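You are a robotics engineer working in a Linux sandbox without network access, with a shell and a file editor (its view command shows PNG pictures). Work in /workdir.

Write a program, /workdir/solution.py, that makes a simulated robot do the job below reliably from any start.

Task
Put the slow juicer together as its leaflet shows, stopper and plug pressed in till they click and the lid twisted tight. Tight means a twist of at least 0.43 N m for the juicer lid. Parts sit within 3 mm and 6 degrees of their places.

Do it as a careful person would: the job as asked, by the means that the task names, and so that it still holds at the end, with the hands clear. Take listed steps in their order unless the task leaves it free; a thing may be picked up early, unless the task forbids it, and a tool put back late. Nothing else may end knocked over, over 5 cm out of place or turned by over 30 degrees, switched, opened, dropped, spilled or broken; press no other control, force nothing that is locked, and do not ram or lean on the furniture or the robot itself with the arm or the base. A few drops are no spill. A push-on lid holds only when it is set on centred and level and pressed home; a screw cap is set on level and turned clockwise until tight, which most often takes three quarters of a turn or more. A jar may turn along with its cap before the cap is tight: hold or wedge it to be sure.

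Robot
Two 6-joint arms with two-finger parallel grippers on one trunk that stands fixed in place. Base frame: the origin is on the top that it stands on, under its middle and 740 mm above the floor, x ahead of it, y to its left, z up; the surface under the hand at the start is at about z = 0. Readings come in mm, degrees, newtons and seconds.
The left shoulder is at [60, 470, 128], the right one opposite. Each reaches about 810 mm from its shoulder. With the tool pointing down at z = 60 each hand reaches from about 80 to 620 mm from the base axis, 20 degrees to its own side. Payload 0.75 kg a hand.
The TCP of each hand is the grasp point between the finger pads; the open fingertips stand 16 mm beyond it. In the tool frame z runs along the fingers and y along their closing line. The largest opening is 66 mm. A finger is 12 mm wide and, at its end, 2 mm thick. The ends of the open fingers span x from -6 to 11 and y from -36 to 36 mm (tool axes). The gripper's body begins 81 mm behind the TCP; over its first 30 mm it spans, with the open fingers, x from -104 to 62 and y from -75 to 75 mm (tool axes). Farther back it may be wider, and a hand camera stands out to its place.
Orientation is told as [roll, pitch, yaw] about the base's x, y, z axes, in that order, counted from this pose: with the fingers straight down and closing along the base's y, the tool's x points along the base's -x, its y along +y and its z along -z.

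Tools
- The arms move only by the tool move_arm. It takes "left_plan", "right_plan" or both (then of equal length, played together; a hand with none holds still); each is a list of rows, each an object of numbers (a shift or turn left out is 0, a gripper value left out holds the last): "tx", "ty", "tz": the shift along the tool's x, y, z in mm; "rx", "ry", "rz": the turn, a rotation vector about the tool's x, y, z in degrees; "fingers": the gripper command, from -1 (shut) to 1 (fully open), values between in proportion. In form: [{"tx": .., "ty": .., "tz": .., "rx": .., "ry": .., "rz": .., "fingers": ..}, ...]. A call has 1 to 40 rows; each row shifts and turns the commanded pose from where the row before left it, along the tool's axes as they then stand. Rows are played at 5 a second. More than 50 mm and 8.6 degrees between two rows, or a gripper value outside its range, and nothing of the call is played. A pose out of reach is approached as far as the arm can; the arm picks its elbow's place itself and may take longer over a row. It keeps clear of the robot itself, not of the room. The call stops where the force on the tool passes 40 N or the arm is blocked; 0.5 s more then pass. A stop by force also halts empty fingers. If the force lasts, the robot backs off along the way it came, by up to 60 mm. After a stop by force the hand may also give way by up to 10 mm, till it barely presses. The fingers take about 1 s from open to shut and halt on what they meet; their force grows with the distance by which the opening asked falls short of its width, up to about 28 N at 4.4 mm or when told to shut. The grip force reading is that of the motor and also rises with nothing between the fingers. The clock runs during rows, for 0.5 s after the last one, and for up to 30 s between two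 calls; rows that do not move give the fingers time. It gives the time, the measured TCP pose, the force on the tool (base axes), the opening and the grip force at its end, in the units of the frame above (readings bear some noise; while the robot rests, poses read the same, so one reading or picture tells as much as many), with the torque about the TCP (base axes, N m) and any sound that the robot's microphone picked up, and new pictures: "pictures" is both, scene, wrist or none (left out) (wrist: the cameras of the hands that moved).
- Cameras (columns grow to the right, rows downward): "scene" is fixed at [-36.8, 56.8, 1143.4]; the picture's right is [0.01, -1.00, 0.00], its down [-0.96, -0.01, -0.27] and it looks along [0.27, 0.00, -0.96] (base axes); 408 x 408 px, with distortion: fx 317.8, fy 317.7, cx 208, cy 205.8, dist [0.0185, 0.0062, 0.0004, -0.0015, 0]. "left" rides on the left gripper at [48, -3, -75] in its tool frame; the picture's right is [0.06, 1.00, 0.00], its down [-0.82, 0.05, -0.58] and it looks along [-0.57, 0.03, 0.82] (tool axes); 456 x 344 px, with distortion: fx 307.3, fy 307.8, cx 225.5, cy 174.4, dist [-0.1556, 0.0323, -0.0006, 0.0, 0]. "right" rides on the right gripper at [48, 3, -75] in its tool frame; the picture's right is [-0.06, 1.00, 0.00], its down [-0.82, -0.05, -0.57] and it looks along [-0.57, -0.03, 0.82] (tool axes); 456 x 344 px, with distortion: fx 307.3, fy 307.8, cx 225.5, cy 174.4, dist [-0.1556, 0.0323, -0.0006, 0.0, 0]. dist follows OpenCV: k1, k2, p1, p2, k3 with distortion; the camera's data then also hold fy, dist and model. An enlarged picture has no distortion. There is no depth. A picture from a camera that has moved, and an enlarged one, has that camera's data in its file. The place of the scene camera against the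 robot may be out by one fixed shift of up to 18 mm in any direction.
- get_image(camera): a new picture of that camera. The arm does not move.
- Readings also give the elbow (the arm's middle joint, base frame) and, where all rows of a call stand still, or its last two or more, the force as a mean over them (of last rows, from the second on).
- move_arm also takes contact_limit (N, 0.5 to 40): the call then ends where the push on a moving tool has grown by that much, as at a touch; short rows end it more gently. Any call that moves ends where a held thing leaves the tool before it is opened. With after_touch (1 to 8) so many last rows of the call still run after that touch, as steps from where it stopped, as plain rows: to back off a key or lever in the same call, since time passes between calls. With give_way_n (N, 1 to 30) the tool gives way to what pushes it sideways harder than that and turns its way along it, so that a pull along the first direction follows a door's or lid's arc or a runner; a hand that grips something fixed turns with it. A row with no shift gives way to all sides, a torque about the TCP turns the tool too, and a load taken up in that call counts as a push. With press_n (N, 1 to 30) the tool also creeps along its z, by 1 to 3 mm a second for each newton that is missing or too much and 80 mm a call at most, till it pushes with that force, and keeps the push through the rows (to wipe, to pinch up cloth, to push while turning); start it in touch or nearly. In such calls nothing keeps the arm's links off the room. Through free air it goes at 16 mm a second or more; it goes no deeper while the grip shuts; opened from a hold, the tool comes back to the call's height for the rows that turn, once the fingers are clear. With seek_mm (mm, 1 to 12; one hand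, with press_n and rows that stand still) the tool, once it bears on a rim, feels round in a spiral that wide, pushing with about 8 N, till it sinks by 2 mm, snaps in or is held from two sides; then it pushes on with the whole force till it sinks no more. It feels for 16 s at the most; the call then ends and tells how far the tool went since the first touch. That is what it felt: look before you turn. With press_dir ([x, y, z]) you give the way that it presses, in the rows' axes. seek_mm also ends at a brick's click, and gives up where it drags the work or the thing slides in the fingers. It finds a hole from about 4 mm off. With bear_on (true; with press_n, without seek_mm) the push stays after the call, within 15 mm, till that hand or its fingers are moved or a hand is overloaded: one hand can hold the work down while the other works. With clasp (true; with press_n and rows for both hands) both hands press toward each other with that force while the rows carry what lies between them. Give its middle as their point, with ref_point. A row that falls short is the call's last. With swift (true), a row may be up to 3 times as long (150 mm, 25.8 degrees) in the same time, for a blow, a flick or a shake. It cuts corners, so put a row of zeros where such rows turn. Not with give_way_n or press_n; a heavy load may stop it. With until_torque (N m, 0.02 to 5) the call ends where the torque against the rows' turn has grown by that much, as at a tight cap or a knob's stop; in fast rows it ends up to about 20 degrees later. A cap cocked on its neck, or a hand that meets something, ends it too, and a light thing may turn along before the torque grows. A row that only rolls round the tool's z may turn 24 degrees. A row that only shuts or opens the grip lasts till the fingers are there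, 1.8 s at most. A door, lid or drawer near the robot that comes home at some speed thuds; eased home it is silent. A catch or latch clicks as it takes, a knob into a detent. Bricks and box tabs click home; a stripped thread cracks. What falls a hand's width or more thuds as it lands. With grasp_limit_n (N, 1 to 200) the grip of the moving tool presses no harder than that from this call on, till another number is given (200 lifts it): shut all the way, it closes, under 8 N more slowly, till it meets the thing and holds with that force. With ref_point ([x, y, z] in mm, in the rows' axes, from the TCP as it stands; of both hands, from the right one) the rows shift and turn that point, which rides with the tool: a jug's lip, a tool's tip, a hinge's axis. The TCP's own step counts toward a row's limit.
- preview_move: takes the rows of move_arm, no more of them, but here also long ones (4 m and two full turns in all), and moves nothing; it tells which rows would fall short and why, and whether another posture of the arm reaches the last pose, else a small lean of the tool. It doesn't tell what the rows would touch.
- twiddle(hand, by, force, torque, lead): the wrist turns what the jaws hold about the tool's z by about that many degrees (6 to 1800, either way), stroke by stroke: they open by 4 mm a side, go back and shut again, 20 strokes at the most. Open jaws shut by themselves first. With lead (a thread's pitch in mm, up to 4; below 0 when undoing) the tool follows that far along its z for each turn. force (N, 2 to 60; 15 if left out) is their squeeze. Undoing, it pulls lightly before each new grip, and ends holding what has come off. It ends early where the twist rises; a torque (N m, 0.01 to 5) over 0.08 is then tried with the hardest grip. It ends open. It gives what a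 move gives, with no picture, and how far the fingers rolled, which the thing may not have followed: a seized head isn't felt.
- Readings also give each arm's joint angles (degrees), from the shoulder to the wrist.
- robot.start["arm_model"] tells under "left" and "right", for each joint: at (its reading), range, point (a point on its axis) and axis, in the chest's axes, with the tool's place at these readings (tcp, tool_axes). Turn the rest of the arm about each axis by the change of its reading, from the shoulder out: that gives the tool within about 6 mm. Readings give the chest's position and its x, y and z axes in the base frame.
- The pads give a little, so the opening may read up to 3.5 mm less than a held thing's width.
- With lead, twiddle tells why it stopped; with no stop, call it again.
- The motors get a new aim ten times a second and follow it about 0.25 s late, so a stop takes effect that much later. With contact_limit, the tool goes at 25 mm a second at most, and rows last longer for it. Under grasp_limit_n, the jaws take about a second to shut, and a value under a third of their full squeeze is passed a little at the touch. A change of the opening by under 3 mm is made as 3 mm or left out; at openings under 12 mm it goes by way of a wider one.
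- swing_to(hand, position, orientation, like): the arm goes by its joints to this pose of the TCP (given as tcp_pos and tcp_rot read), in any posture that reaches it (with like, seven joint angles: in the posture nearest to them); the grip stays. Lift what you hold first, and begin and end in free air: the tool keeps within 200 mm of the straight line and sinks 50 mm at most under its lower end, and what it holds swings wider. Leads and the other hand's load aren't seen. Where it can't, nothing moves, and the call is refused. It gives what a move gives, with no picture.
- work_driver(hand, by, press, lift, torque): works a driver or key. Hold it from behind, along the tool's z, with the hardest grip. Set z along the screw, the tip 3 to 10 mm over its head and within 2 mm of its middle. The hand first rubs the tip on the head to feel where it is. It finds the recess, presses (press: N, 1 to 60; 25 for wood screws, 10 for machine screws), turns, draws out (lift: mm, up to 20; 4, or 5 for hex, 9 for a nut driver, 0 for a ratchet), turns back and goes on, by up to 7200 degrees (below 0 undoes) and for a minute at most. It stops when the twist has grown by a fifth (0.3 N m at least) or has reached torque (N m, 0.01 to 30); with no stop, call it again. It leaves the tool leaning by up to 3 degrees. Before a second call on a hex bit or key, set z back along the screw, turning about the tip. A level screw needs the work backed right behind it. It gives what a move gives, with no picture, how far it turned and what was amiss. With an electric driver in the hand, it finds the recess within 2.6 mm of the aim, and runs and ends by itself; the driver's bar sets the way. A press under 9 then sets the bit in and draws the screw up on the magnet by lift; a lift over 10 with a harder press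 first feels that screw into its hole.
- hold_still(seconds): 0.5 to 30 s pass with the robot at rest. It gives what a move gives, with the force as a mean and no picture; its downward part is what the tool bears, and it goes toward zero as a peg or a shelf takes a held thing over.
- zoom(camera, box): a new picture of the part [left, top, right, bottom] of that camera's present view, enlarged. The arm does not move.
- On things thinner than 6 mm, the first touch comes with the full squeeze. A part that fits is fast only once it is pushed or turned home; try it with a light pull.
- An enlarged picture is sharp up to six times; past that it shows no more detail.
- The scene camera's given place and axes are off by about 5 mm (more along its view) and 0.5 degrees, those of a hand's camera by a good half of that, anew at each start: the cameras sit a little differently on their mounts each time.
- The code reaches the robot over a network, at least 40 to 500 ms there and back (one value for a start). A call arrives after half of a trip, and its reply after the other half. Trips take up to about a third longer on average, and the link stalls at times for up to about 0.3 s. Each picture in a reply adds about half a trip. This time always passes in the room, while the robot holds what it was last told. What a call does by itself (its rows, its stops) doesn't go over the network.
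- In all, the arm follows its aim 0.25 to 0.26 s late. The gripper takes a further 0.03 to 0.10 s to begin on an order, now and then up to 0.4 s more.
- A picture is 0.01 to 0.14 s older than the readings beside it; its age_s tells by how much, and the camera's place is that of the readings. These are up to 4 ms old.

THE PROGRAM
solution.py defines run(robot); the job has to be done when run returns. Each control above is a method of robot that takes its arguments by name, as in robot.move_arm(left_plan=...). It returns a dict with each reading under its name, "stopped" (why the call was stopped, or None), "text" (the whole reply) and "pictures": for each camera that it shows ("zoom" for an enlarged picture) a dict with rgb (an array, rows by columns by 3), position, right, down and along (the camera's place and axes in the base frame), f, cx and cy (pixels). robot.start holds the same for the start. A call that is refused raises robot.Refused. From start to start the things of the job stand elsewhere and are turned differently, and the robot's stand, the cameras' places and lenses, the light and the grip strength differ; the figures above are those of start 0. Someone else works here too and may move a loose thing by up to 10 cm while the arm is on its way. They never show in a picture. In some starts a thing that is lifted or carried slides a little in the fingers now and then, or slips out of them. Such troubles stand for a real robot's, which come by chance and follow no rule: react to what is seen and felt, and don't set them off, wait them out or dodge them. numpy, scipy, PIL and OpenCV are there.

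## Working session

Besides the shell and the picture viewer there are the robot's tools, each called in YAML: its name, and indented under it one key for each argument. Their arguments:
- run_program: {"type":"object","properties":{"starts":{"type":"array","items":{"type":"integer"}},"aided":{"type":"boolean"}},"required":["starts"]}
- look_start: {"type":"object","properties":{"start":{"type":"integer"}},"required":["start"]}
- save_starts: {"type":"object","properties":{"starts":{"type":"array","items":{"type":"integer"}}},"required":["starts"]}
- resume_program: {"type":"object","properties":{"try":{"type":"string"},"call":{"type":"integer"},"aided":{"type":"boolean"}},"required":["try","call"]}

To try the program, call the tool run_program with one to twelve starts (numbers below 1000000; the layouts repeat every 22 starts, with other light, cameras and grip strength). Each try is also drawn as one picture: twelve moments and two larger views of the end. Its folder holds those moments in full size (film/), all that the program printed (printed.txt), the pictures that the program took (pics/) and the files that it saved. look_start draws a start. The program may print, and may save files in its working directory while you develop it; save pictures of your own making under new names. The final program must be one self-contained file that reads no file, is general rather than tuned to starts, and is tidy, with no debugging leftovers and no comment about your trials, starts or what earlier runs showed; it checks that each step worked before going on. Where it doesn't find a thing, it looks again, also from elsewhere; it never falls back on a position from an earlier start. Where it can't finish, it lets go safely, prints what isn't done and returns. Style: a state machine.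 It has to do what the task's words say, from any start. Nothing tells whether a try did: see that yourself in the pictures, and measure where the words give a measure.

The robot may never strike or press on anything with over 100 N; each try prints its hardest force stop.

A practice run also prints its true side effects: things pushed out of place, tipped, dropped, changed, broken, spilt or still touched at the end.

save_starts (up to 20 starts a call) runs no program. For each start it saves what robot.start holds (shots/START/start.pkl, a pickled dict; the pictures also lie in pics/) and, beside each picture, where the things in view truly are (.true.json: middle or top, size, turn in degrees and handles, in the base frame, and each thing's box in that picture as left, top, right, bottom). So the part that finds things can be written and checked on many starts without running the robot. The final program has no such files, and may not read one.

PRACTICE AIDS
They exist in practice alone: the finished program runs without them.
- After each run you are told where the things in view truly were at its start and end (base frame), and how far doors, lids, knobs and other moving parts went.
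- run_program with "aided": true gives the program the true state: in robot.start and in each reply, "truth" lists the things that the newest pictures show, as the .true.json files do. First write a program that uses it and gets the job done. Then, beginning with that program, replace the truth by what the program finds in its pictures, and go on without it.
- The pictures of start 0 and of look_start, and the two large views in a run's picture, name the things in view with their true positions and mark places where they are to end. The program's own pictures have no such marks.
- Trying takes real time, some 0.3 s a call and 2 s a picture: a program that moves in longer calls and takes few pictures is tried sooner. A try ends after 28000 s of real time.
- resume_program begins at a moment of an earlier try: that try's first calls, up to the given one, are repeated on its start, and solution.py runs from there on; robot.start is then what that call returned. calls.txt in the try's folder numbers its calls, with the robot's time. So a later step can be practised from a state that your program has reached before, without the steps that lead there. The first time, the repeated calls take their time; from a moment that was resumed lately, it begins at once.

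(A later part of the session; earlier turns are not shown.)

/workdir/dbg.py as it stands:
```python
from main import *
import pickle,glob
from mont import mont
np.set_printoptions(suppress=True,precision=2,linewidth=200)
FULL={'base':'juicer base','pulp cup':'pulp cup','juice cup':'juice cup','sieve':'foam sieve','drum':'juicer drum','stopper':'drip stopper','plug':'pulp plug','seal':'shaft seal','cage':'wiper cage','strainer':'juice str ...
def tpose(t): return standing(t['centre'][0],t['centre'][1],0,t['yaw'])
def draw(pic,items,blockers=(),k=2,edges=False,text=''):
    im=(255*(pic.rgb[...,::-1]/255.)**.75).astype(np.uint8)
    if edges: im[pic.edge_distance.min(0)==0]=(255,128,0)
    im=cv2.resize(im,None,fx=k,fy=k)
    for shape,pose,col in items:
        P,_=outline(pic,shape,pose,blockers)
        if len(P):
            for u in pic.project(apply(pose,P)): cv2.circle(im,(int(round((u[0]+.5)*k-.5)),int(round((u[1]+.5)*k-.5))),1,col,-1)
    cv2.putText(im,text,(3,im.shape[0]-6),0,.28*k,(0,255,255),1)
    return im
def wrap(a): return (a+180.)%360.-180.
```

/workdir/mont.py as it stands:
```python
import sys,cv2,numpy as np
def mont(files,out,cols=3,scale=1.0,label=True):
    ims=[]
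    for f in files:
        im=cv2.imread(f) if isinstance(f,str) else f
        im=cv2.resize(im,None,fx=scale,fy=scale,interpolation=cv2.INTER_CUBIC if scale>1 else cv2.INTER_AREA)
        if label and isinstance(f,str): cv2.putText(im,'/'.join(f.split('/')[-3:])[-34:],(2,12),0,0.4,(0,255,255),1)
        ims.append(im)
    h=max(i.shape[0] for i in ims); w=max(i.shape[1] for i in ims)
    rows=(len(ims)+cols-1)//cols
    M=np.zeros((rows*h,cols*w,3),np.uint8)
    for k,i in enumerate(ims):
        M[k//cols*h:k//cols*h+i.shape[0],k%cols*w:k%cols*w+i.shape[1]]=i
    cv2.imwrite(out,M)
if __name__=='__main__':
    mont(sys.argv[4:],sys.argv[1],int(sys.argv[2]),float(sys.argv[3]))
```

```bash
cd /workdir && cat src/h_job.py | sed -n 300,600p
```

```text
        if on_table and picture.sees(points, self.room.blockers(part.name)).sum() < 0.4 * picture.sees(points, ()).sum():
            return move.source
        turn = 8 if toppled else 0.3    # from so near, the drum's spouts hardly show
        spread = (7, 7, 1.5, 0.5, 0.5, turn) if on_table else (3, 3, 2, 3, 3, turn)
        pose = self.locate(picture, part.name, move.source, spread)
        if pose is None:
            self.room.lose(part.name)
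            raise Trouble(f"the {part.name} is not where it was")
        self.room.last_seen[part.name] = pose[:3, 3]
        return levelled(pose) if on_table else pose

    def grasp(self):
        move, arm, part = self.move, self.move.arm, self.move.part
        pose = move.source @ move.grasp
        clear = apply(move.source, part.shape.points)[:, 2].max() - apply(pose, FINGERTIPS)[2] + 5
        before = pose
        if part.offset and tilt(move.source) > 45:
            before = shift(*move.source[:3, 2] * (part.shape.height - part.tips + 6)) @ pose
        arm.slide(shift(0, 0, clear + 14) @ before)
        arm.line_up(before, FINGERTIPS, clear, 1.5)
        if norm((self.look_at_source() - move.source)[:2, 3]) > 4:
            raise Trouble(f"the {part.name} has moved")
        if arm.sink(before, FINGERTIPS, 5) > 4:
            raise Trouble(f"the fingers meet something above the {part.name}")
        if before is not pose:
            arm.correct(pose)
        arm.settle(pose, FINGERTIPS, 1.2)
        in_cup = part.name == "sieve" and move.source[2, 3] > 50     # squashed foam would push the cup aside
        arm.grip(0, 5 if in_cup else part.squeeze)
        move.grasp, move.holding = inverse(move.source) @ arm.tool(), True
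        del self.room.poses[part.name]
        self.fastened.discard(part.name)
        arm.rise(10 if move.touch_up else 30)
        if in_cup:
            arm.grip(0)
        return self.carry

    def carry(self):
        move, arm, part = self.move, self.move.arm, self.move.part
        self.check_hold()
        if not move.touch_up:
            cost, move.target = best_turn(self.room, arm, part, move.target, move.grasp, move.entry + 22)
            if cost == np.inf:
                return self.put_aside
            if move.to_seat and part.name in BUNGS:
                self.find_socket()
            else:
                self.travel(arm, move.tool(move.entry + 22))
                self.check_hold()
        arm.sounds = ""
        return self.lower

    def find_socket(self):
        """The drum has some play on the base, so the camera looks past the held bung to see where its socket is."""
        room, move, arm, part = self.room, self.move, self.move.arm, self.move.part
        pose = move.tool()
        pose[:3, 3] = apply(room.poses["drum"], (part.x, 0, Drum.SOCKET)) - pose[:3, :3] @ (10, 0, 76)
        self.travel(arm, pose)
        picture = self.check_hold()
        picture.hide(apply(room.poses["drum"] @ shift(-1.1 * part.x), box_points((-38, -25, 0), (38, 25, 45))))
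        found = fit([picture], SHAPES["spouts"], room.poses["drum"], (1.2, 1.2, 0.2, 0.1, 0.1, 1.2),
                    blockers=room.blockers("drum") + [(part.shape, arm.tool() @ inverse(move.grasp))])
        if found.support > 0.4 and found.seen > 0.15:
            room.poses["drum"] = found.pose
        move.target[:2, 3] = room.seat(part)[:2, 3]
        arm.slide(move.tool(move.entry + 38))
        arm.slide(move.tool(move.entry + 18))

    def lower(self):
        """Lowers the part gently; where it comes to rest on an edge, lifts it and tries a little to the side."""
        move, arm, part = self.move, self.move.arm, self.move.part
        height = move.entry
        for x, y, turn in HOPS[:None if move.to_seat and not move.touch_up else 1]:
            place = shift(x, y) @ move.target @ spin(2, turn * part.shape.keyed)
            arm.line_up(place @ move.grasp, move.foot, height + 3, 0.4)
            way = {"seal": self.onto_shaft, "auger": self.turn_in}.get(part.name) if move.to_seat else None
            height = way(place @ move.grasp) if way else arm.sink(place @ move.grasp, move.foot, near=3)
            if height < (6 if part.name in BUNGS else 3) or not move.to_seat or move.touch_up:
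                return self.release
            arm.rise(16)
            self.check_hold()
        move.setbacks += 1
        raise Trouble(f"the {part.name} stays {height:.0f} mm above its place")

    def onto_shaft(self, pose):
        """Lowers the squashed seal only till the shaft's end spreads it; deeper, the grip would cock it."""
        move, arm = self.move, self.move.arm
        widest = arm.opening + 1.3
        height = arm.sink(pose, move.foot, 2, widest=widest)
        if arm.opening > widest or height < 4:
            move.target = shift(0, 0, height) @ move.target
        return move.height()

    def turn_in(self, pose):
        """Lowers the auger, and turns it to and fro under a light push till its socket takes the six-sided shaft."""
        move, arm = self.move, self.move.arm
        start = arm.sink(pose, move.foot, near=18)
        for turn in [0] + [6] * 6 + [-6] * 12 if 3 < start < 18 else ():
            move.target = move.target @ spin(2, turn)
            arm.bear_down(move.tool(), move.foot, 6)
            if move.height() < start - 4:
                arm.bear_down(move.tool(), move.foot, 0)
                return arm.sink(move.tool(), move.foot, near=3)
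        return move.height()

    def release(self):
        """Lets go; a bung is first pushed as far as the grip bears."""
        move, arm, part = self.move, self.move.arm, self.move.part
        if move.to_seat and part.name in BUNGS:
            self.press_till(self.clicked, (10, 14))
        if part.name == "sieve":
            arm.grip(0, 5)      # the foam has to be round again before it fits the cup
            with contextlib.suppress(Trouble):
                arm.sink(move.tool((2.5 - part.drop) * move.to_seat), move.foot, 2.5, near=5)
        move.holding, self.room.last_seen[part.name] = False, move.target[:3, 3]
        self.room.poses[part.name] = shift(0, 0, -part.drop * (move.to_seat and part.name != "seal")) @ move.target
        self.back_off(arm, part.opening)
        if part.name in BUNGS and self.clicked():
            self.fastened.add(part.name)
        return self.verify if move.to_seat else self.choose

    def put_aside(self):
        """Sets a part that doesn't get to its target down on another spot of the table, or where it was."""
        move, arm, part = self.move, self.move.arm, self.move.part
        spots = [spot for spot in free_spots(self.room, part, move.source[:3, 3]) if norm((spot - move.target)[:2, 3]) > 90]
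        turns = (best_turn(self.room, arm, part, spot, move.grasp, 45, 15) for spot in spots)
        move.target, move.to_seat = next((pose for cost, pose in turns if cost < 15), move.source), False
        self.travel(arm, move.tool(45))
        arm.come_down(move.tool(), move.foot, 27, 2.0)
        move.holding, self.room.last_seen[part.name] = False, move.target[:3, 3]
        self.back_off(arm, part.opening)
        raise Trouble(f"the {part.name} has to be taken anew")

    # ---- states: fastening

    def clicked(self):
        return "snap" in self.move.arm.sounds

    def press_till(self, home, forces):
        """Presses harder and harder till a test says that the part is home; returns the test's last word."""
        for force in forces:
            if home():
                break
            self.move.arm.press(force)
        return home()

    def click(self):
        """Presses a bung that hasn't clicked yet home with the shut fingertips."""
        arm, part = self.move.arm, self.move.part
        pose = arm.tool()
        corner = FINGERTIPS + (np.clip(-60 * pose[2, 0], -5, 5), 0, 0)
        top = np.r_[self.room.poses[part.name][:2, 3], self.room.seat(part)[2, 3] + part.shape.height]
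        pose = shift(*top - apply(pose, corner) - 2 * UP) @ pose
        arm.slide(shift(0, 0, 26) @ pose, opening=0)
        arm.come_down(pose, corner, 11, 0.8)
        self.press_till(self.clicked, (10, 14, 18, 22, 26, 30, 30))
        self.back_off(arm, 0)
        if not self.clicked():
            raise Trouble(f"the {part.name} doesn't click")
        self.fastened.add(part.name)
        return self.verify

    def push_seal(self):
        """The fingertips straddle the shaft and push the seal down to the drum's floor, its higher side first."""
        part, seal = self.next_part, self.room.poses["seal"]
        height = part.z + part.shape.height + 2
        pose = self.over_shaft(height)
        slope = seal[:, 2] if tilt(seal) > 4 else pose[:, 0]
        pose = pose @ spin(2, (bearing(pose[:, 1]) - bearing(slope) + 90) % 180 - 90) @ shift(-FINGERTIPS[0])
        arm, top = self.move.arm, apply(seal, (0, 0, part.shape.height))[2] + 0.2 * tilt(seal)
        clear = max(top, Base.SHAFT) + 4 - height
        self.travel(arm, shift(0, 0, clear + 22) @ pose, 13)
        arm.come_down(pose, FINGERTIPS, clear, 0.4)
        home = self.press_till(lambda: arm.miss(pose, FINGERTIPS)[2] > -1, (12, 16, 20, 23, 26, 28, 30))
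        arm.press(24)
        self.room.poses["seal"] = shift(0, 0, max(0, -arm.miss(pose, FINGERTIPS)[2])) @ self.room.seat(part)
        self.back_off(arm, 30)
        if not home:
            raise Trouble("the seal doesn't go down the shaft", self.verify)
        self.fastened.add("seal")
        return self.verify

    def tighten(self):
        """Takes the lid by its chute and turns it clockwise, stroke by stroke, till the wrist reads that it is tight."""
        pose = self.over_shaft(self.next_part.z + 52)
        arm, axis, most = self.move.arm, (0, 0, FINGERTIPS[2]), 0.0
        beside_chute = pose @ shift(55, 0, -55)
        self.travel(arm, beside_chute, 66)
        arm.slide(shift(0, 0, 16) @ pose, 8)
        arm.come_down(pose, axis, 5, 1.0)
        straight = arm.aim[5]
        for stroke in range(5):
            arm.roll(-150 - arm.aim[5])
            arm.settle(pose, axis)
            arm.grip(0)
            turned, slipped, torque, peak = 0, 0, 0.0, 0.0
            while peak < TIGHTEST and slipped < 4 and turned < 290:
                step = 3 if max(most, peak) > 0.25 else 12
                turned, torque = turned + step, arm.roll(step)
                slipped, peak = (slipped + 1) * (peak > max(torque, 0.25)), max(peak, torque)
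            most = max(most, peak)
            arm.roll(-2 * torque)
            arm.grip(66)
            if most >= max(TIGHT, TIGHTEST - 0.05 * stroke):
                break
        arm.roll(straight - arm.aim[5])
        arm.slide(beside_chute, 8)
        if most < TIGHT:
            raise Trouble(f"the lid takes only {most:.2f} N m")
        self.fastened.add("lid")
        return self.verify

    # ---- states: checking

    def judge(self):
        """The state that follows for a part seen at its seat; None if it has to be taken and put in anew."""
        part = self.next_part
        beside, above, slant = self.off_seat(part)
        if part.name == "seal" and beside < 5 and above < Base.SHAFT - part.z + 1 and slant < 40:
            home = part.name in self.fastened and above < 4 and slant < 4.5 + self.troubles
            return self.accept if home else self.push_seal
        if part.name in self.fastened:
            return self.accept if beside < 5 and abs(above) < 5 else None
        fasten = {"stopper": self.click, "plug": self.click, "lid": self.tighten}.get(part.name)
        if fasten:
            return fasten if beside < 3.5 and -4 < above < part.drop + 5 and slant < 8 - 4 * (part.name == "lid") else None
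        play = 3.5
        if part.name in STANDING_FREE:
            play = 2.8 if "drum" in self.room.seated else 2.4 if part.name == "sieve" else 1.7
        return self.accept if beside < play + 0.3 * self.troubles and abs(above) < 4.5 and slant < 4 else None

    def verify(self):
        """Looks at the part that the hand has just let go."""
        room, part = self.room, self.next_part
        slant = 12 if part.name == "seal" else 2
        spread = (2, 2, 2.5 + slant / 6, slant, slant, 1.5 * part.shape.keyed)
        pose = self.locate(self.move.arm.look(), part.name, room.poses[part.name], spread)
        if pose is None:
            raise Trouble(f"the {part.name} doesn't show in its place", self.inspect)
        room.poses[part.name] = pose
        state = self.judge()
        if state == self.accept or state and part.name not in self.fastened:
            return state
        if part.name not in STANDING_FREE:
            room.strayed.add(part.name)
        complaint = "the {} is {:.1f} mm beside and {:.1f} mm above its place, tilted by {:.0f} degrees"
        raise Trouble(complaint.format(part.name, *self.off_seat(part)), state or (None if self.troubles else self.choose))

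    def accept(self):
        """Counts the part as seated. The sieve is light, so it is looked at again after the presses beside it."""
        room, part = self.room, self.next_part
        seat = room.seat(part)
        if part.name in STANDING_FREE:
            seat[:2, 3] = (seat + room.poses[part.name])[:2, 3] / 2
        room.poses[part.name] = seat
        room.seated.add(part.name)
        room.seated -= {"plug": {"sieve"}, "pusher": {"sieve", "pulp cup"}}.get(part.name, set())
        self.troubles = 0
        return self.choose

    # ---- states: when something has gone wrong

    def recover(self):
        """Goes on with a part that is still in the fingers; else clears the hand and looks at everything again."""
        move = self.move
        for arm in self.arms:
            arm.synchronise()
        if move and move.holding:
            move.arm.grip(0, move.part.squeeze)
        if move and move.holding and not move.arm.empty:
            move.setbacks += 1
            if move.touch_up:
                return self.release
            over_seat = norm(move.arm.miss(move.tool(), move.foot)[:2]) < 15
            with contextlib.suppress(Trouble):
                move.arm.rise(float(np.clip((move.entry + 22 - move.height()) * over_seat, 10, 90)))
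            return self.carry if move.to_seat and move.setbacks < 3 else self.put_aside
        if move and move.holding:
            self.room.last_seen[move.part.name], move.holding = apply(move.arm.tool(), move.foot), False
        if move:
            move.arm.grip(max(move.part.opening, move.arm.opening))
            if self.room.clearance(move.arm, [move.arm.joints], hand_points(66)) < 25:
                with contextlib.suppress(Trouble):
                    move.arm.rise(40)
        return self.survey

    def give_up(self):
        """Sets down what is held and clears the hands."""
        for arm in self.arms:
            arm.synchronise()
        if self.move and self.move.holding and not self.move.arm.empty:
            return self.put_aside
        self.park()
        return None


def run(robot):
    Job(robot).run()
```

```bash
cd /workdir && cat src/g_scene.py src/e_room.py
```

```text
# ---------------------------------------------------------------- finding the parts

TABLE = np.array([(-60.0, -700.0), (820.0, 520.0)])
TILES = [(x, y) for x in (200, 540) for y in (-420, -80, 260)]
WORKSPACE = table_points((0, -600), (700, 400), 20)


def parking(arm, swing=60, reach=400):
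    return arm.shoulder @ spin(2, swing * arm.outward) @ shift(reach, 0, 192) @ TOOL_DOWN


def least_hiding(arm, eye, weights):
    """The parking pose in which an arm hides the least of the weighted workspace from an eye."""
    def hidden(pose):
        shadows = [eye + (corners - eye) * eye[2] / np.maximum(eye[2] - corners[:, 2:], 50)
                   for corners in bodies(arm, arm.reach(pose))]
        behind = np.any([Delaunay(shadow[:, :2]).find_simplex(WORKSPACE[:, :2]) >= 0 for shadow in shadows], axis=0)
        return weights[behind].sum() / weights.sum() + 0.01 * (pose != parking(arm)).any()

    return min((parking(arm, swing, reach) for swing in (0, 30, 60, 90) for reach in (280, 400)), key=hidden)


def overhead(robot):
    """Enlarged pictures of the scene camera, joined into one that looks straight down, at a pixel to the mm."""
    whole = robot.get_image(camera="scene")["pictures"]["scene"]
    view = Picture(whole)
    shots = [whole]
    for x, y in TILES:
        middle = np.array([x, y, 30.0])
        half = min(210 * view.scale(middle), view.size.min() / 2)
        centre = np.clip(view.project(middle), half, view.size - half)
        box = np.r_[centre - half, centre + half].tolist()
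        shots.append(robot.zoom(camera="scene", box=box)["pictures"]["zoom"])
    return join(shots)


def join(shots):
    (x, y, height), (near, right), (far, left) = shots[0]["position"], *TABLE + [(-20, -70), (20, 70)]
    floor = np.stack(np.meshgrid(np.arange(far, near, -1), np.arange(left, right, -1), [0.0], indexing="ij"), -1)[:, :, 0]
    rgb, weights = np.zeros(floor.shape, np.float32), np.full(floor.shape[:2], 1e-6, np.float32)
    for shot in shots:
        view = Picture(shot)
        pixels = view.project(floor).astype(np.float32)
        inside = np.minimum(pixels, view.size - 1 - pixels).min(-1)
        weight = np.clip(inside, 0, 20 if shot is not shots[0] else 0.01)
        rgb += weight[..., None] * cv2.remap(shot["rgb"], pixels, None, cv2.INTER_CUBIC)
        weights += weight
    return {"rgb": (rgb / weights[..., None]).astype(np.uint8), "position": (x, y, height), "right": (0, -1, 0),
            "down": (-1, 0, 0), "along": (0, 0, -1), "f": height, "cx": left - y, "cy": far - x}


def rating(found, colour):
    """How much speaks for a thing resting in a pose; that it stands upright is likelier than that it is upside down."""
    return found.merit * (0.4 + colour) * (0.9 if tilt(found.pose) > 150 else 1)


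def tints(picture):
    """Every pixel's colour, in the terms of COLOURS."""
    red, green, blue = np.moveaxis(np.log(picture.plain + 0.03), -1, 0)
    light = (red + green + blue) / 3
    table = table_points((50, -450), (520, 350), 10)
    table = table[picture.sees(table, ())]
    light -= np.median(light[picture.index(picture.project(table))] if len(table) else light)
    return np.dstack([red - green, blue - green, light])


class Finder:
    """Searches a picture for things that rest on the table, by their colours and edges."""

    def __init__(self, picture, room, backdrop=None):
        self.picture, self.room, self.colours = picture, room, tints(picture)
        self.shade = 1.0 if picture.blockers else 0.35     # a hand casts shadows, and its camera sees little table
        self.fresh = np.ones(picture.hidden.shape, np.float32)
        if backdrop:
            change = np.abs(np.log((picture.plain + 0.03) / (backdrop.plain + 0.03))).max(2)
            self.fresh = np.clip(np.maximum(change / 0.2, backdrop.hidden), 0.2, 1)

    def likeness(self, name, index=...):
        """From 1 for pixels of this thing's colour down to 0; those that look like the backdrop count for little."""
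        colour = np.array(COLOURS[name], np.float32)
        spread = np.r_[0.1 + 0.2 * np.abs(colour[:2]), self.shade].astype(np.float32)
        return self.fresh[index] / (1 + (((self.colours[index] - colour) / spread) ** 2).sum(-1) / 4) ** 2

    def leaflet(self):
        """The leaflet's place, from the front edge of the sheet behind the base, or None."""
        base = self.room.poses["base"]
        xs, ys = base[0, 3] + np.arange(120, 450, 2.0), base[1, 3] + np.arange(-400, 400, 4.0)
        spots = np.stack(np.meshgrid(xs, ys, [0.0], indexing="ij"), -1)[:, :, 0]
        paper = self.likeness("leaflet", self.picture.index(self.picture.project(spots))) > 0.4
        share = cv2.blur(paper.astype(np.float32), (104, 3))
        rows = np.flatnonzero(share.max(1) > 0.7)
        if len(rows):
            row = share[min(rows[0] + 2, len(xs) - 1)]
            return standing(xs[rows[0]] + 92, ys[row > row.max() - 0.02].mean())
        return None

    def matches(self, shape, rest, alike, spots):
        """How well a shape in this rest pose matches at each spot."""
        picture, scores = self.picture, np.zeros(len(spots))
        cells = spots[:, 0] // 130 * 100 + spots[:, 1] // 130
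        for cell in np.unique(cells):
            middle = spots[cells == cell].mean(0)
            pose, offsets = shift(*middle) @ rest, (spots[cells == cell] - middle)[:, None]
            points, tangents = outline(picture, shape, pose, ())
            if len(points) >= 8:
                every = 1 + len(points) // 70
                points, skin = apply(pose, points[::every]), apply(pose, shape.skin[::3])
                skin = skin[picture.sees(skin, [(shape, pose)])]
                normals = picture.normals(points, tangents[::every] @ pose[:3, :3].T)
                edges = picture.nearness(picture.project(points + offsets), normals, 3 * picture.scale(middle))
                colour = alike[picture.index(picture.project(skin + offsets))].sum(1) / max(len(skin), 1)
                scores[cells == cell] = edges.mean(1) * (0.4 + colour)
        return scores

    def colour(self, name, pose):
        """How well the picture has the thing's colour where it would show."""
        skin = apply(pose, SHAPES[name].skin)
        skin = skin[self.picture.sees(skin, [(SHAPES[name], pose), *self.room.blockers(name.replace("spouts", "drum"))])]
        return self.likeness(name, self.picture.index(self.picture.project(skin))).sum() / (len(skin) + 3)

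    def in_view(self, name, pose):
        return self.picture.holds(apply(pose, SHAPES[name].skin)).mean() > 0.6

    def confirm(self, name, guess):
        """The score and pose of a thing that rests near the guess."""
        shape = SHAPES[name]
        frame = shift(*apply(guess, (0, 0, shape.height / 2)))
        spread = (3, 3, 0, 0, 0, 5 * (shape.keyed or 1 < tilt(guess) < 179))
        guess = self.turn_drum(guess) if name == "drum" else guess
        found = fit([self.picture], shape, guess, spread, frame, self.room.blockers(name))
        return rating(found, self.colour(name, found.pose)), found.pose

    def turn_drum(self, drum):
        """The drum's pose with the turn at which its black spouts show best, the narrow and the wide one."""
        turns = sorted(range(0, 180, 5), key=lambda turn: -self.colour("spouts", drum @ spin(2, turn)))
        other = next(turn for turn in turns if 20 < abs(turn - turns[0]) < 160)
        fits = [fit([self.picture], SHAPES["spouts"], drum @ spin(2, turn + half), (2.5, 2.5, 0, 0, 0, 4),
                    blockers=self.room.blockers("drum")) for turn in (turns[0], other) for half in (0, 180)]
        return max(fits, key=lambda found: (found.merit + 1) * (1 + self.colour("spouts", found.pose))).pose

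    def candidates(self, name, rests, spots, count=4):
        """The best places for a thing among these spots, as pairs of score and pose."""
        picture, shape, alike = self.picture, SHAPES[name], self.likeness(name)
        spots, guesses, unexplained = spots[picture.holds(spots)], [], alike.copy()
        for other, pose in self.room.blockers("base"):
            hull = cv2.convexHull(picture.project(apply(pose, other.points)).astype(np.int32))
            cv2.fillConvexPoly(unexplained, hull, 0.1)
        for rest in rests if len(spots) else ():
            middle = apply(rest, (0, 0, shape.height / 2))
            width = 1 + int(min(2 * shape.radius, 110) * picture.scale(spots.mean(0)))
            promise = cv2.blur(unexplained, (width, width))[picture.index(picture.project(spots + middle[2] * UP))]
            promise *= np.exp(-5 * self.room.doubt(name, spots))
            yaws = range(0, 180, 12) if shape.keyed else range(0, 360, 15) if 1 < tilt(rest) < 179 else (0,)
            hopeful, own = spots[np.argsort(-promise)[:12000 if len(yaws) == 1 else 3000]], []
            for yaw in yaws:
                pose = spin(2, yaw) @ shift(-middle[0], -middle[1]) @ rest
                scores = self.matches(shape, pose, alike, hopeful)
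                for _ in range(count):
                    best = np.argmax(scores)
                    own.append((scores[best], shift(*hopeful[best]) @ pose))
                    scores[norm(hopeful - hopeful[best]) < shape.radius / 2] = 0
            guesses += sorted(own, key=by_score)[-count:]
        return sorted((self.confirm(name, guess) for _, guess in guesses), key=by_score, reverse=True)

    def sightings(self, names, spots, toppled):
        """Triples of score, name and pose for the spots where these parts seem to rest."""
        spots = spots[self.room.gaps(spots + 6 * UP, table=False, fixtures=False) > 0]
        return [(score - self.room.doubt(name, pose[:3, 3]), name, pose) for name in names
                for score, pose in self.candidates(name, SHAPES[name].rests()[:None if toppled else 1], spots)
                if score > LIKELY - 0.03 and self.in_view(name, pose)]


def best_rest(finders, name, spots, rough):
    """The score and pose that best explain several pictures of a part: at rest on a spot, or near a rough guess."""
    shape, blockers, best = SHAPES[name], finders[0].room.blockers(name), (0.0, None)
    guesses = [guess for finder in finders for rest in shape.rests() for guess in finder.candidates(name, [rest], spots, 2)]
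    guesses = [(guess, (3, 3, 3, 5, 5, 6)) for _, guess in sorted(guesses, key=by_score)[-14:]]
    for guess, spread in guesses + [(guess, (5, 5, 6, 10, 10, 4)) for guess in rough]:
        found = fit([finder.picture for finder in finders], shape, guess, spread,
                    shift(*apply(guess, (0, 0, shape.height / 2))), blockers)
        colour = np.mean([finder.colour(name, found.pose) for finder in finders])
        best = max(best, (rating(found, colour), found.pose), key=by_score)
    return best


# ---------------------------------------------------------------- room

def box_points(low, high, spacing=20):
    axes = [np.linspace(a, b, 2 + int((b - a) / spacing)) for a, b in zip(low, high)]
    return np.stack(np.meshgrid(*axes), -1).reshape(-1, 3)


def table_points(low, high, step):
    return np.array([(x, y, 0.0) for x in np.arange(low[0], high[0], step) for y in np.arange(low[1], high[1], step)])


HAND_BODY = np.concatenate([box_points((-36, -83, -106), (36, 83, -66), 25), box_points((42, -26, -98), (70, 26, -66)),
                            box_points((-110, -28, -141), (-40, 28, -79), 25)])
FINGER = np.array([(2.5 + side * (6 + 0.3 * depth), thick, 16 - depth) for side in (-1, 0, 1) for depth, thick in
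                   ((0, 2), (8, 5), (16, 8), (24, 13), (31, 17), (43, 22), (56, 26), (70, 26))])
SHEET = np.array([(x, y, z) for x, z in ((-97, 0), (40, 270), (100, 0)) for y in (-205, 205)], float)
MAST = [np.r_[circle(47, 0)[0], circle(47, 45)[0], circle(32, 110)[0]], np.r_[circle(22, 90)[0], circle(22, 650, -190)[0]]]
SURE, LIKELY, POSSIBLE = 0.48, 0.3, 0.15    # scores of a part's sighting


def hand_points(opening):
    finger = FINGER + (0, opening / 2, 0)
    return np.concatenate([finger, finger * (1, -1, 1), HAND_BODY])


def bodies(arm, joints):
    """The corners of an arm's stand, links and hand."""
    _, shoulder, elbow, wrist, _, _, tool = arm.frames(joints)
    ends = [frame[:3, 3] for frame in (shoulder, elbow, wrist, tool @ shift(0, 0, -100))]
    cube = box_points((-35,) * 3, (35,) * 3, 100)
    stand = np.r_[box_points((-220, -55, -128), (55, 55, -60), 300), cube, circle(100, -116)[0]]
    return [np.r_[a + cube, b + cube] for a, b in zip(ends, ends[1:])] + [
        apply(arm.stand, stand), apply(tool, hand_points(arm.opening))]


class Room:
    """What stands where, and how near the arms come to it."""

    def __init__(self):
        self.poses, self.seated = {}, set()
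        self.leaflet = shift(2000)
        self.last_seen, self.in_vain, self.strayed = {}, {name: [] for name in SHAPES}, set()

    def lose(self, name):
        """Notes that a part isn't where it was thought to be."""
        self.in_vain[name].append(self.poses.pop(name)[:3, 3])

    def doubt(self, name, places):
        """How much speaks against a part having got to these places."""
        doubt = np.clip((norm(places - self.last_seen.get(name, places)) - 110) / 1000, 0, 0.25)
        return doubt + sum(0.2 * (norm(places - place) < 30) for place in self.in_vain[name])

    def adopt(self, sightings, least):
        """Takes the best of these triples of score, name and pose for true, as far as they leave each other room."""
        for score, name, pose in sorted(sightings, key=by_score, reverse=True):
            inside = self.gaps(apply(pose, SHAPES[name].skin), table=False, fixtures=False) < -2
            if score > least and name not in self.poses and inside.mean() < 0.1:
                self.poses[name] = pose
                if name in self.last_seen or score < SURE or tilt(pose) > 10:
                    self.strayed.add(name)
                else:
                    self.last_seen[name] = pose[:3, 3]

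    def seat(self, part):
        return self.poses[part.parent] @ shift(part.x, 0, part.z)

    def shift(self, change, names):
        self.poses.update({name: change @ self.poses[name] for name in names})

    def resting_spots(self):
        """Where a part that has fallen may lie: on the table, and on the level faces of the juicer."""
        spots, square = [table_points(*TABLE, 4)], table_points((-180, -72), (180, 72), 3)
        radius = norm(square)
        faces = [(Base.TRAY, radius > 67), (Base.DECK + Drum.FLOOR * ("drum" in self.seated), radius < 54)]
        spots += [apply(self.poses["base"], square[inside] + height * UP) for height, inside in faces]
        return np.concatenate(spots)

    def blockers(self, but=None):
        return [(SHAPES[name], pose) for name, pose in self.poses.items() if name != but]

    def gaps(self, points, but=None, table=True, fixtures=True):
        """How far each point is from the leaflet, the table, the robot's stands, what lies beyond them, and the parts."""
        sheet = apply(inverse(self.leaflet), points)
        gaps = np.maximum(box_gap(sheet, (-97, -205, 0), (100, 205, 270)),
                          0.44 * (sheet[:, 2] - 12) - 0.9 * (sheet[:, 0] + 97))
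        if table:
            gaps = np.minimum(gaps, points[:, 2] + 6)
        if fixtures:
            stands = np.c_[points[:, 0] - 60, np.abs(points[:, 1]) - 470, points[:, 2]]
            gaps = np.minimum.reduce([
                gaps, cylinder_gap(points, 47, 0, 85), box_gap(points, (-300, -32, 0), (22, 32, 900)),
                cylinder_gap(stands, 100, 0, 15), cylinder_gap(stands, 68, 0, 150),
                box_gap(points, (150, 440, 0), (900, 1200, 40)), box_gap(points, (0, -1200, 0), (900, -600, 60)),
                box_gap(points, (350, -1200, 0), (900, -720, 270))])
        for name, pose in self.poses.items():
            shape = SHAPES[name]
            near = norm(points - pose[:3, 3]) < shape.bound + shape.height / 2 + 70
            if name != but and near.any():
                gaps[near] = np.minimum(gaps[near], shape.gap(apply(inverse(pose), points[near]), name in self.seated))
        return gaps

    def clearance(self, arm, path, points, but=None):
        """The least gap along a path of joint readings, of the arm's links and of points that ride with the tool."""
        spots, radii = [], []
        for joints in path:
            _, _, elbow, wrist, _, _, tool = arm.frames(joints)
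            spots += [apply(tool, points), np.linspace(elbow[:3, 3], wrist[:3, 3], 7),
                      apply(tool, [(0, 0, -130), (0, 0, -165)])]
            radii += [np.zeros(len(points)), np.full(9, 42.0)]
        return float((self.gaps(np.concatenate(spots), but) - np.concatenate(radii)).min())

    def route(self, arm, goal, points):
        """Up, over and down to the goal's joint readings, no higher and no more roundabout than it takes."""
        pairs = sorted(itertools.product(self.risers(arm, arm.aim, points), self.risers(arm, goal, points)),
                       key=lambda pair: len(pair[0][0]) + len(pair[1][0]))
        random = np.random.default_rng(len(self.seated))
        ways = [(pair, np.zeros(6)) for pair in pairs]
        ways += [(pairs[random.integers(len(pairs))], random.normal(size=6) * (0, 10, 15, 15, 15, 50))
                 for _ in range(200)]
        best, best_score = None, -np.inf
        for ((up, up_gap), (down, down_gap)), detour in ways:
            if best_score >= (14 if detour.any() else 28):
                break
            count = 2 + int(max(norm(arm.tool(up[-1])[:3, 3] - arm.tool(down[-1])[:3, 3]) / 24,
                                (np.abs(up[-1] - down[-1]) + 2 * np.abs(detour)).max() / 5))
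            shares = np.linspace(0, 1, count + 1)
            shares = (shares + shares ** 2 * (3 - 2 * shares))[:, None] / 2
            over = list(np.clip(up[-1] + (down[-1] - up[-1]) * shares + detour * np.sin(np.pi * shares),
                                np.minimum(LOWEST, np.minimum(up[-1], down[-1])), HIGHEST + 2))
            if min(up_gap, down_gap) > best_score + 1:
                score = min(self.clearance(arm, over, points), up_gap, down_gap, 28.0)
                if score > best_score + 1 or score == 28:
                    best, best_score = up[1:] + over + down[::-1][1:], score
        if best_score < 5:
            raise Trouble(f"the {arm.side} arm has no free way")
        return best

    def risers(self, arm, joints, points):
        """Ways up from these joint readings, of growing height, each with its clearance."""
        pose, path, ways, gap = arm.tool(joints), [joints], [], np.inf
        spare = max(0.0, 28 - self.clearance(arm, path, points))
        for rise in range(0, 280, 20):
            if rise:
                higher = arm.reach(shift(0, 0, 20) @ pose)
                stretched = higher is None or higher[2] < min(32, path[-1][2])
                path = path + [path[-1] - (0, 2.5, 0, 0, 0, 0) if stretched else higher]
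                pose = arm.tool(path[-1])
                gap = min(gap, self.clearance(arm, path[-1:], points) + spare)
            if rise in (0, 40, 80, 140, 200, 260):
                ways.append((path, gap))
        return ways
```

```bash
cd /workdir && cat dev.py | head -170; cat exp17.py; cat build.sh; cat solution.py
```

```text
import main, os, time, sys, functools
from dbg import *
SHORT={v:k for k,v in FULL.items()}
def r1(v): return '['+' '.join('%.1f'%x for x in np.ravel(v))+']'
def say(*a): open('log.txt','a').write(' '.join(str(x) for x in a)+'\n')
class Spy:
    def __init__(s,r): s._r=r; s.start=r.start; s.Refused=r.Refused; s.n=0; s.truth={}; s.job=None; s.t=0; s.take(r.start); s.fill()
    def fill(s):
        s.start=dict(s.start); s.start['pictures']=dict(s.start.get('pictures') or {})
        for c in('scene','left','right'):
            if c not in s.start['pictures']: s.start['pictures'][c]=s.get_image(camera=c)['pictures'][c]
    def take(s,r):
        for t in r.get('truth') or []:
            n=SHORT.get(t['name'],t['name']); o=s.truth.get(n); m=s.job and s.job.move
            if n in FULL and o and (norm(np.array(t['centre'])-o['ref'])>1.8) and not (m and m.part.name==n and m.holding): say('    [%d] MOVED'%s.n,n,r1(o['ref']),r1(t['centre']),t['tilt']); o=None
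            t['ref']=t['centre'] if o is None or (m and m.part.name==n and m.holding) else o['ref']; s.truth[n]=t
    def __getattr__(s,name):
        def f(**k):
            r=getattr(s._r,name)(**k); s.n+=1; s.take(r); s.t=r.get('time_s',s.t)
            if r.get('heard') or r.get('stopped'): say('    [%d]'%s.n,r.get('heard'),r.get('stopped'))
            return r
        return f
def tr(spy,n):
    t=spy.truth.get(n); return t and 'T%s z%.0f tilt %s yaw %.0f'%(r1(t['centre'][:2]),t['foot_top_z'][0],t['tilt'],t['yaw'])
class Dev(Job):
    cache=True; k=0; resumed=False
    def save(s,tag,pic,items,text='',k=2):
        s.k+=1; cv2.imwrite(f'd{s.k:03d}_{tag.replace(" ","")}.jpg',draw(pic,items,text=text,k=k),[1,80])
    def key(s): return '/workdir/tmp/cal3_%s.pkl'%'_'.join('%.0f'%v for v in s.robot.start['pictures']['scene']['position'])
    def survey(s):
        if s.robot.start['time_s']>5 and not s.calibrated:
            c=pickle.load(open(s.key(),'rb')); s.load(c); s.robot.get_image(camera='scene'); s.room.poses={'base':c['base']}; gone=True
            for p in PARTS[::-1]:
                t=s.robot.truth.get(p.name)
                if t is not None and (p.name in s.unseated or t['foot_top_z'][0]<8): continue
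                if t is None and gone: continue
                gone=False; s.room.seated.add(p.name)
            for p in PARTS:
                if p.name in s.room.seated: s.room.poses[p.name]=s.room.seat(p)
            say('resumed',s.room.seated)
        return Job.survey(s)
    unseated=()
    def load(s,c):
        for a,e in zip(s.arms,c['errors']): a.calibrate(e)
        s.scene_error=c['scene_error']; s.room.leaflet=c['leaflet']; s.calibrated=True; s.C=c['C']
    def calibrate(s):
        if s.cache and os.path.exists(s.key()):
            c=pickle.load(open(s.key(),'rb')); s.room.shift(c['base']@inverse(s.room.poses['base']),list(s.room.poses)); s.load(c); return s.survey
        nxt=Job.calibrate(s); B=s.room.poses['base']
        if 'base' in s.robot.truth: s.C=tpose(s.robot.truth['base'])@inverse(B)
        say(' off',r1(B[:2,3]-(s.C@B)[:2,3]),'yaw %.1f'%bearing(s.C[:,0]),*[r1(a.errors) for a in s.arms])
        pickle.dump(dict(errors=[a.errors for a in s.arms],base=B,C=s.C,scene_error=s.scene_error,leaflet=s.room.leaflet),open(s.key(),'wb')); return nxt
PU=[]
def PUSH(arm):
    t='P '+' '.join(PU); PU.clear(); return t
def install(job,spy):
    fit0=main.fit; job.fits=[]
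    def fit1(pics,shape,guess,spread,frame=None,blockers=(),tries=3):
        f=fit0(pics,shape,guess,spread,frame,blockers,tries); job.fits.append((pics[0],shape,guess,f)); del job.fits[:-20]; return f
    main.fit=fit1
    def wrap_(obj,name,after):
        f=getattr(obj,name)
        @functools.wraps(f)
        def g(*a,**k):
            job.fits.clear() if name in('locate','check_hold') else 0
            b=job.move and job.move.grasp.copy()
            try: r=f(*a,**k)
            except Exception as e:
                if name=='check_hold' and job.fits: after(None,a,k,b)
                raise
            after(r,a,k,b); return r
        setattr(obj,name,g)
    def mid(n,P): return r1(apply(job.C@P,(0,0,SHAPES[n].height/2))[:2])+' z%.1f'%P[2,3]
    def a_locate(r,a,k,b):
        pic,shape,guess,f=job.fits[-1]; job.save(a[1]+'_look',pic,[(shape,f.pose,(0,255,0))],'%.2f'%f.support)
        say('  look',a[1],'' if r is not None else 'FAILED','sup %.2f seen %.2f col %.2f'%(f.support,f.seen,Finder(pic,job.room).colour(a[1],f.pose)),r1(f.pose[:3,3]-a[2][:3,3]),'at',mid(a[1],f.pose),'tilt %.1f'%tilt(f.pose),tr(spy,a[1])); keep('look',a[1],pic,f.pose,guess=guess,spread=a[3])
    def a_hold(r,a,k,b):
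        m=job.move; pic,shape,guess,f=max(job.fits[-len(m.part.squashes):],key=lambda t:t[3].merit); job.save(m.part.name+'_hold',pic,[(shape,f.pose,(0,255,0))],'%.2f'%f.support)
        P=m.arm.tool()@inverse(m.grasp)
        say('  hold sup %.2f seen %.2f k %.2f n %d'%(f.support,f.seen,np.linalg.det(guess),len(job.fits)),r1(unscrew(shift(0,0,-12)@inverse(m.grasp)@b@shift(0,0,12))),'open',m.arm.opening,'tilt %.1f'%tilt(P),'at',mid(m.part.name,P),tr(spy,m.part.name))
        keep('hold',m.part.name,pic,f.pose,grasp=b)
    def keep(kind,name,pic,pose,**more):
        pickle.dump(dict(kind=kind,name=name,rgb=pic.rgb,cam=pic.pose,focal=pic.focal,centre=pic.centre,lens=pic.lens,fingers=(pic.blockers[0][0].half*2,pic.blockers[0][1]),pose=pose,poses=dict(job.room.poses),seated=set(job.room.seated),truth=dict(spy.truth),C=job.C,**more),open('p%03d.pkl'%job.k,'wb'))
    def a_drum(r,a,k,b):
        pic,shape,G,g=job.fits[-1]; job.save('spouts',pic,[(shape,g.pose,(0,255,0))],'%.2f'%g.support); m=job.move; B=job.room.poses['base']
        say('     spouts sup %.2f seen %.2f'%(g.support,g.seen),r1((g.pose-B)[:2,3]),'yaw %.1f'%(bearing(g.pose[:,0])-bearing(B[:,0])),'socket',r1(apply(job.C,m.target[:3,3])[:2]),tr(spy,'drum'))
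    wrap_(job,'find_socket',a_drum)
    wrap_(job,'locate',a_locate); wrap_(job,'check_hold',a_hold)
    sight0,adopt0=Finder.sightings,Room.adopt
    def sight1(F,names,spots,toppled):
        names=list(names); t0=time.time(); r=sight0(F,names,spots,toppled); R=job.room
        def dist(n,P):
            t=spy.truth.get(n); return norm(apply(job.C@P,(0,0,SHAPES[n].height/2))[:2]-t['centre'][:2]) if t else -1
        if names: say('  sight',toppled,'%.0fs'%(time.time()-t0),' '.join('%s:%.2f/%.2f'%(n,max([s for s,m,P in r if m==n and dist(n,P)<30]+[0]),max([s for s,m,P in r if m==n and dist(n,P)>=30]+[0])) for n in names))
        pic=F.picture; rgb=pic.rgb; pic.rgb=(rgb*(1-.4*pic.hidden[...,None])).astype(np.uint8)
        best=[max([x for x in r if x[1]==n],key=by_score) for n in names if any(x[1]==n for x in r)]
        job.save('find',pic,[(SHAPES[n],p,(0,255,0)) for n,p in R.poses.items()]+[(SHAPES[n],p,(255,255,0) if s>SURE else (0,0,255)) for s,n,p in best],k=1 if pic.size[0]>600 else 2); pic.rgb=rgb
        if names: pickle.dump(dict(kind='find',names=names,rgb=pic.rgb,cam=pic.pose,focal=pic.focal,centre=pic.centre,lens=pic.lens,hidden=pic.hidden,poses=dict(R.poses),seated=set(R.seated),leaflet=R.leaflet,truth=dict(spy.truth),C=job.C),open('f%03d.pkl'%job.k,'wb'))
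        return r
    def adopt1(R,S,least):
        before=set(R.poses); adopt0(R,S,least); new=set(R.poses)-before
        if least<SURE and (new or job.missing) or new and job.calibrated: say('  adopt',least,'missing',job.missing,*['\n    %s at %s tilt %.0f %s'%(n,mid(n,R.poses[n]),tilt(R.poses[n]),tr(spy,n)) for n in new])
    Finder.sightings,Room.adopt=sight1,adopt1
    rest0=main.best_rest
    def rest1(Fs,name,spots,rough):
        t0=time.time(); r=rest0(Fs,name,spots,rough); P=r[1]
        for F in Fs: job.save(name+'_inspect',F.picture,[(SHAPES[name],P,(0,255,0))] if P is not None else [],'%.2f'%r[0]); keep('inspect',name,F.picture,P,spots=spots,rough=rough)
        say('  inspect',name,len(Fs),'%.2f'%r[0],P is not None and (mid(name,P),round(tilt(P))),tr(spy,name),'%.0fs'%(time.time()-t0)); return r
    main.best_rest=rest1
    for arm in job.arms:
        def a_motion(name,arm=arm):
            def after(r,a,k,b):
                m=job.move
                if name=='bear_down' and a[2]==0 or name=='sink' and sys._getframe(2).f_code.co_name in('come_down','line_up'): return
                if m and m.holding: say('   [%d]'%spy.n,'come_down' if sys._getframe(2).f_code.co_name in('lower','onto_shaft','turn_in') and name=='sink' else name,a[2:] if name=='bear_down' else '','%.1f'%(r or 0),'foot',r1(-arm.miss(m.tool(),m.foot)),'tilt %.1f'%tilt(arm.tool()@inverse(m.grasp)),r1(arm.reply[arm.side+'_force']),arm.opening,PUSH(arm))
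                else: say('   [%d]'%spy.n,'come_down',r1(-arm.miss(a[0],a[1])),PUSH(arm))
            return after
        for name in('come_down','bear_down','sink'): wrap_(arm,name,a_motion(name))
        def a_press(r,a,k,b,arm=arm): say('   [%d] press'%spy.n,a[0],'tips',r1(apply(arm.tool(),FINGERTIPS)-job.room.seat(job.move.part)[:3,3]),'elbow %.0f'%arm.joints[2],r1(arm.reply[arm.side+'_force']),arm.opening)
        def a_roll(r,a,k,b,arm=arm):
            if r>0.2 or a[0]<0: say('   [%d] roll %.0f'%(spy.n,a[0]),r,'q6 %.0f'%arm.joints[5],tr(spy,'lid'))
        wrap_(arm,'press',a_press); wrap_(arm,'roll',a_roll)
        def pushing(point,arm=arm,f=arm.pushing):
            v=f(point); L=sys._getframe(1).f_locals; PU.append('%.0f/%.1f'%(v,-arm.miss(L['pose'],point)[2])); return v
        arm.pushing=pushing
    def state(name):
        f=getattr(job,name)
        @functools.wraps(f)
        def g():
            m=job.move
            if name=='approach': say('==',m.part.name,m.arm.side,'lean %.0f cost %.1f'%(180-tilt(m.grasp),m.cost),'' if m.to_seat else 'RELAY '+r1(m.target[:2,3]),'TOUCHUP'*bool(m.touch_up),'call',spy.n,'t %.0f real %.0f'%(spy.t,time.time()-T0))
            elif name not in('choose','grasp','carry','lower','release','verify','accept'): say(' >',name,'call',spy.n,'t %.0f real %.0f'%(spy.t,time.time()-T0))
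            if name=='choose' and job.until and job.until in job.room.seated: return None
            try: return f()
            except Exception as e: say(' TROUBLE',name,e); raise
        setattr(job,name,g)
    for name in STATES:
        if hasattr(job,name): state(name)
    main.print=lambda *a: (say(' PRINT',*a) if str(a[0]).startswith(('verify:','survey: the base')) and len(a)==2 or a[0]=='survey: the base has been moved' else 0,print(*a))
STATES='survey calibrate choose approach grasp carry lower release click tighten verify accept recover level_seal push_seal search inspect put_aside give_up'.split()
def run(robot,**opt):
    global T0; T0=time.time()
    spy=Spy(robot); job=spy.job=Dev(spy); job.C=np.eye(4); job.until=None; job.__dict__.update(opt); install(job,spy)
    try: job.run()
    finally:
        spy.get_image(camera='scene'); say('END t %.0f real %.0f calls %d'%(spy.t,time.time()-T0,spy.n))
        for n in FULL: say('  ',n,tr(spy,n))
# survey and calibration only
from dev import *
def run(robot,**opt):
    import dev; dev.T0=time.time()
    spy=Spy(robot); job=spy.job=Dev(spy); job.C=np.eye(4); job.until=None; install(job,spy)
    def choose():
        R=job.room; say('RESULT strayed',R.strayed,'missing',job.missing,'leaflet',r1(R.leaflet[:2,3]),' '.join('%s %.1f'%(n,norm(apply(job.C@P,(0,0,SHAPES[n].height/2))[:2]-spy.truth[n]['centre'][:2])) for n,P in R.poses.items() if n in spy.truth),'drum yaw %.1f'%wrap(bearing((job.C@R.poses.get('drum',np.eye(4)))[:,0])-spy.truth['drum']['yaw']),'t %.0f'%spy.t)
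        R.seated|={p.name for p in PARTS}
    job.choose=choose; job.run()
#!/bin/bash
cd /workdir; cat src/*.py > main.py
import sys; sys.path.insert(0,'/workdir')
from exp17 import run
```

```bash
cd /workdir && for s in 97 47 114 112; do echo "=== $s"; grep "sight\|adopt" runs/047_start$s/log.txt | cut -c1-900 ; ls runs/047_start$s | tr '\n' ' '; done
```

```text
=== 97
  sight False 22s pulp cup:0.71/0.36 juice cup:0.68/0.37 sieve:0.82/0.40 drum:0.65/0.00 stopper:0.54/0.00 plug:0.63/0.00 seal:0.66/0.00 cage:0.61/0.00 strainer:0.56/0.28 auger:0.49/0.00 lid:0.61/0.00 hopper:0.91/0.00 pusher:0.40/0.00
  sight False 0s pusher:0.00/0.00
  sight False 1s stopper:0.00/0.00 pusher:0.40/0.00
  adopt 0.15 missing [] 
  sight True 5s pusher:0.40/0.00
  sight True 4s pusher:0.00/0.00
  sight True 6s stopper:0.00/0.00 pusher:0.40/0.00
  adopt 0.15 missing ['stopper'] 
calls.txt d001_find.jpg d002_find.jpg d003_find.jpg d004_find.jpg d005_find.jpg d006_find.jpg f001.pkl f002.pkl f003.pkl f004.pkl f005.pkl f006.pkl film film.png log.txt pics printed.txt solution.py === 47
  sight False 50s pulp cup:0.62/0.38 juice cup:0.59/0.30 sieve:0.71/0.33 drum:0.00/0.00 stopper:0.00/0.00 plug:0.48/0.00 seal:0.52/0.00 cage:0.53/0.00 strainer:0.45/0.29 auger:0.45/0.00 lid:0.69/0.00 hopper:0.75/0.00 pusher:0.43/0.00
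  sight False 12s drum:0.79/0.00 stopper:0.00/0.00 plug:0.46/0.00 strainer:0.45/0.00 auger:0.45/0.00 pusher:0.44/0.00
  sight False 4s stopper:0.00/0.00 plug:0.46/0.00 strainer:0.45/0.29 auger:0.45/0.00 pusher:0.43/0.00
  adopt 0.15 missing ['stopper'] 
  sight True 19s stopper:0.00/0.00 plug:0.43/0.00 strainer:0.44/0.30 auger:0.44/0.34 pusher:0.43/0.00
  sight True 16s stopper:0.00/0.00 plug:0.45/0.00 strainer:0.44/0.00 auger:0.44/0.00 pusher:0.43/0.00
  sight True 16s stopper:0.00/0.27 plug:0.46/0.00 strainer:0.44/0.29 auger:0.44/0.33 pusher:0.43/0.00
  adopt 0.15 missing ['stopper'] 
calls.txt d001_find.jpg d002_find.jpg d003_find.jpg d004_find.jpg d005_find.jpg d006_find.jpg f001.pkl f002.pkl f003.pkl f004.pkl f005.pkl f006.pkl film film.png log.txt pics printed.txt solution.py === 114
  sight False 22s pulp cup:0.69/0.38 juice cup:0.64/0.31 sieve:0.71/0.00 drum:0.75/0.00 stopper:0.51/0.00 plug:0.62/0.00 seal:0.61/0.00 cage:0.54/0.00 strainer:0.49/0.31 auger:0.48/0.00 lid:0.50/0.00 hopper:0.84/0.00 pusher:0.42/0.00
  sight False 1s auger:0.51/0.00 pusher:0.41/0.00
  sight False 1s pusher:0.42/0.00
  adopt 0.15 missing [] 
  sight True 2s pusher:0.42/0.00
  sight True 3s pusher:0.42/0.00
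  sight True 3s pusher:0.42/0.00
  adopt 0.15 missing [] 
calls.txt d001_find.jpg d002_find.jpg d003_find.jpg d004_find.jpg d005_find.jpg d006_find.jpg f001.pkl f002.pkl f003.pkl f004.pkl f005.pkl f006.pkl film film.png log.txt pics printed.txt solution.py === 112
  sight False 49s pulp cup:0.52/0.00 juice cup:0.60/0.31 sieve:0.75/0.30 drum:0.72/0.00 stopper:0.52/0.00 plug:0.55/0.00 seal:0.65/0.00 cage:0.47/0.00 strainer:0.40/0.00 auger:0.50/0.28 lid:0.67/0.00 hopper:0.69/0.00 pusher:0.48/0.00
  sight False 1s cage:0.49/0.00 strainer:0.40/0.00
  sight False 1s strainer:0.40/0.00
  adopt 0.15 missing [] 
  sight True 3s strainer:0.40/0.00
  sight True 7s strainer:0.40/0.00
  sight True 5s strainer:0.40/0.00
  adopt 0.15 missing [] 
calls.txt d001_find.jpg d002_find.jpg d003_find.jpg d004_find.jpg d005_find.jpg d006_find.jpg f001.pkl f002.pkl f003.pkl f004.pkl f005.pkl f006.pkl film film.png log.txt pics printed.txt solution.py 
```

```bash
cd /workdir && python mont.py tmp/m1.jpg 3 0.55 runs/047_start97/d001_find.jpg runs/047_start97/d003_find.jpg runs/047_start47/d002_find.jpg runs/047_start47/d003_find.jpg runs/047_start114/d002_find.jpg runs/047_start114/d003_find.jpg; python -c "
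import cv2; print(cv2.imread('/workdir/tmp/m1.jpg').shape)"
```

```text
(1012, 2244, 3)
```

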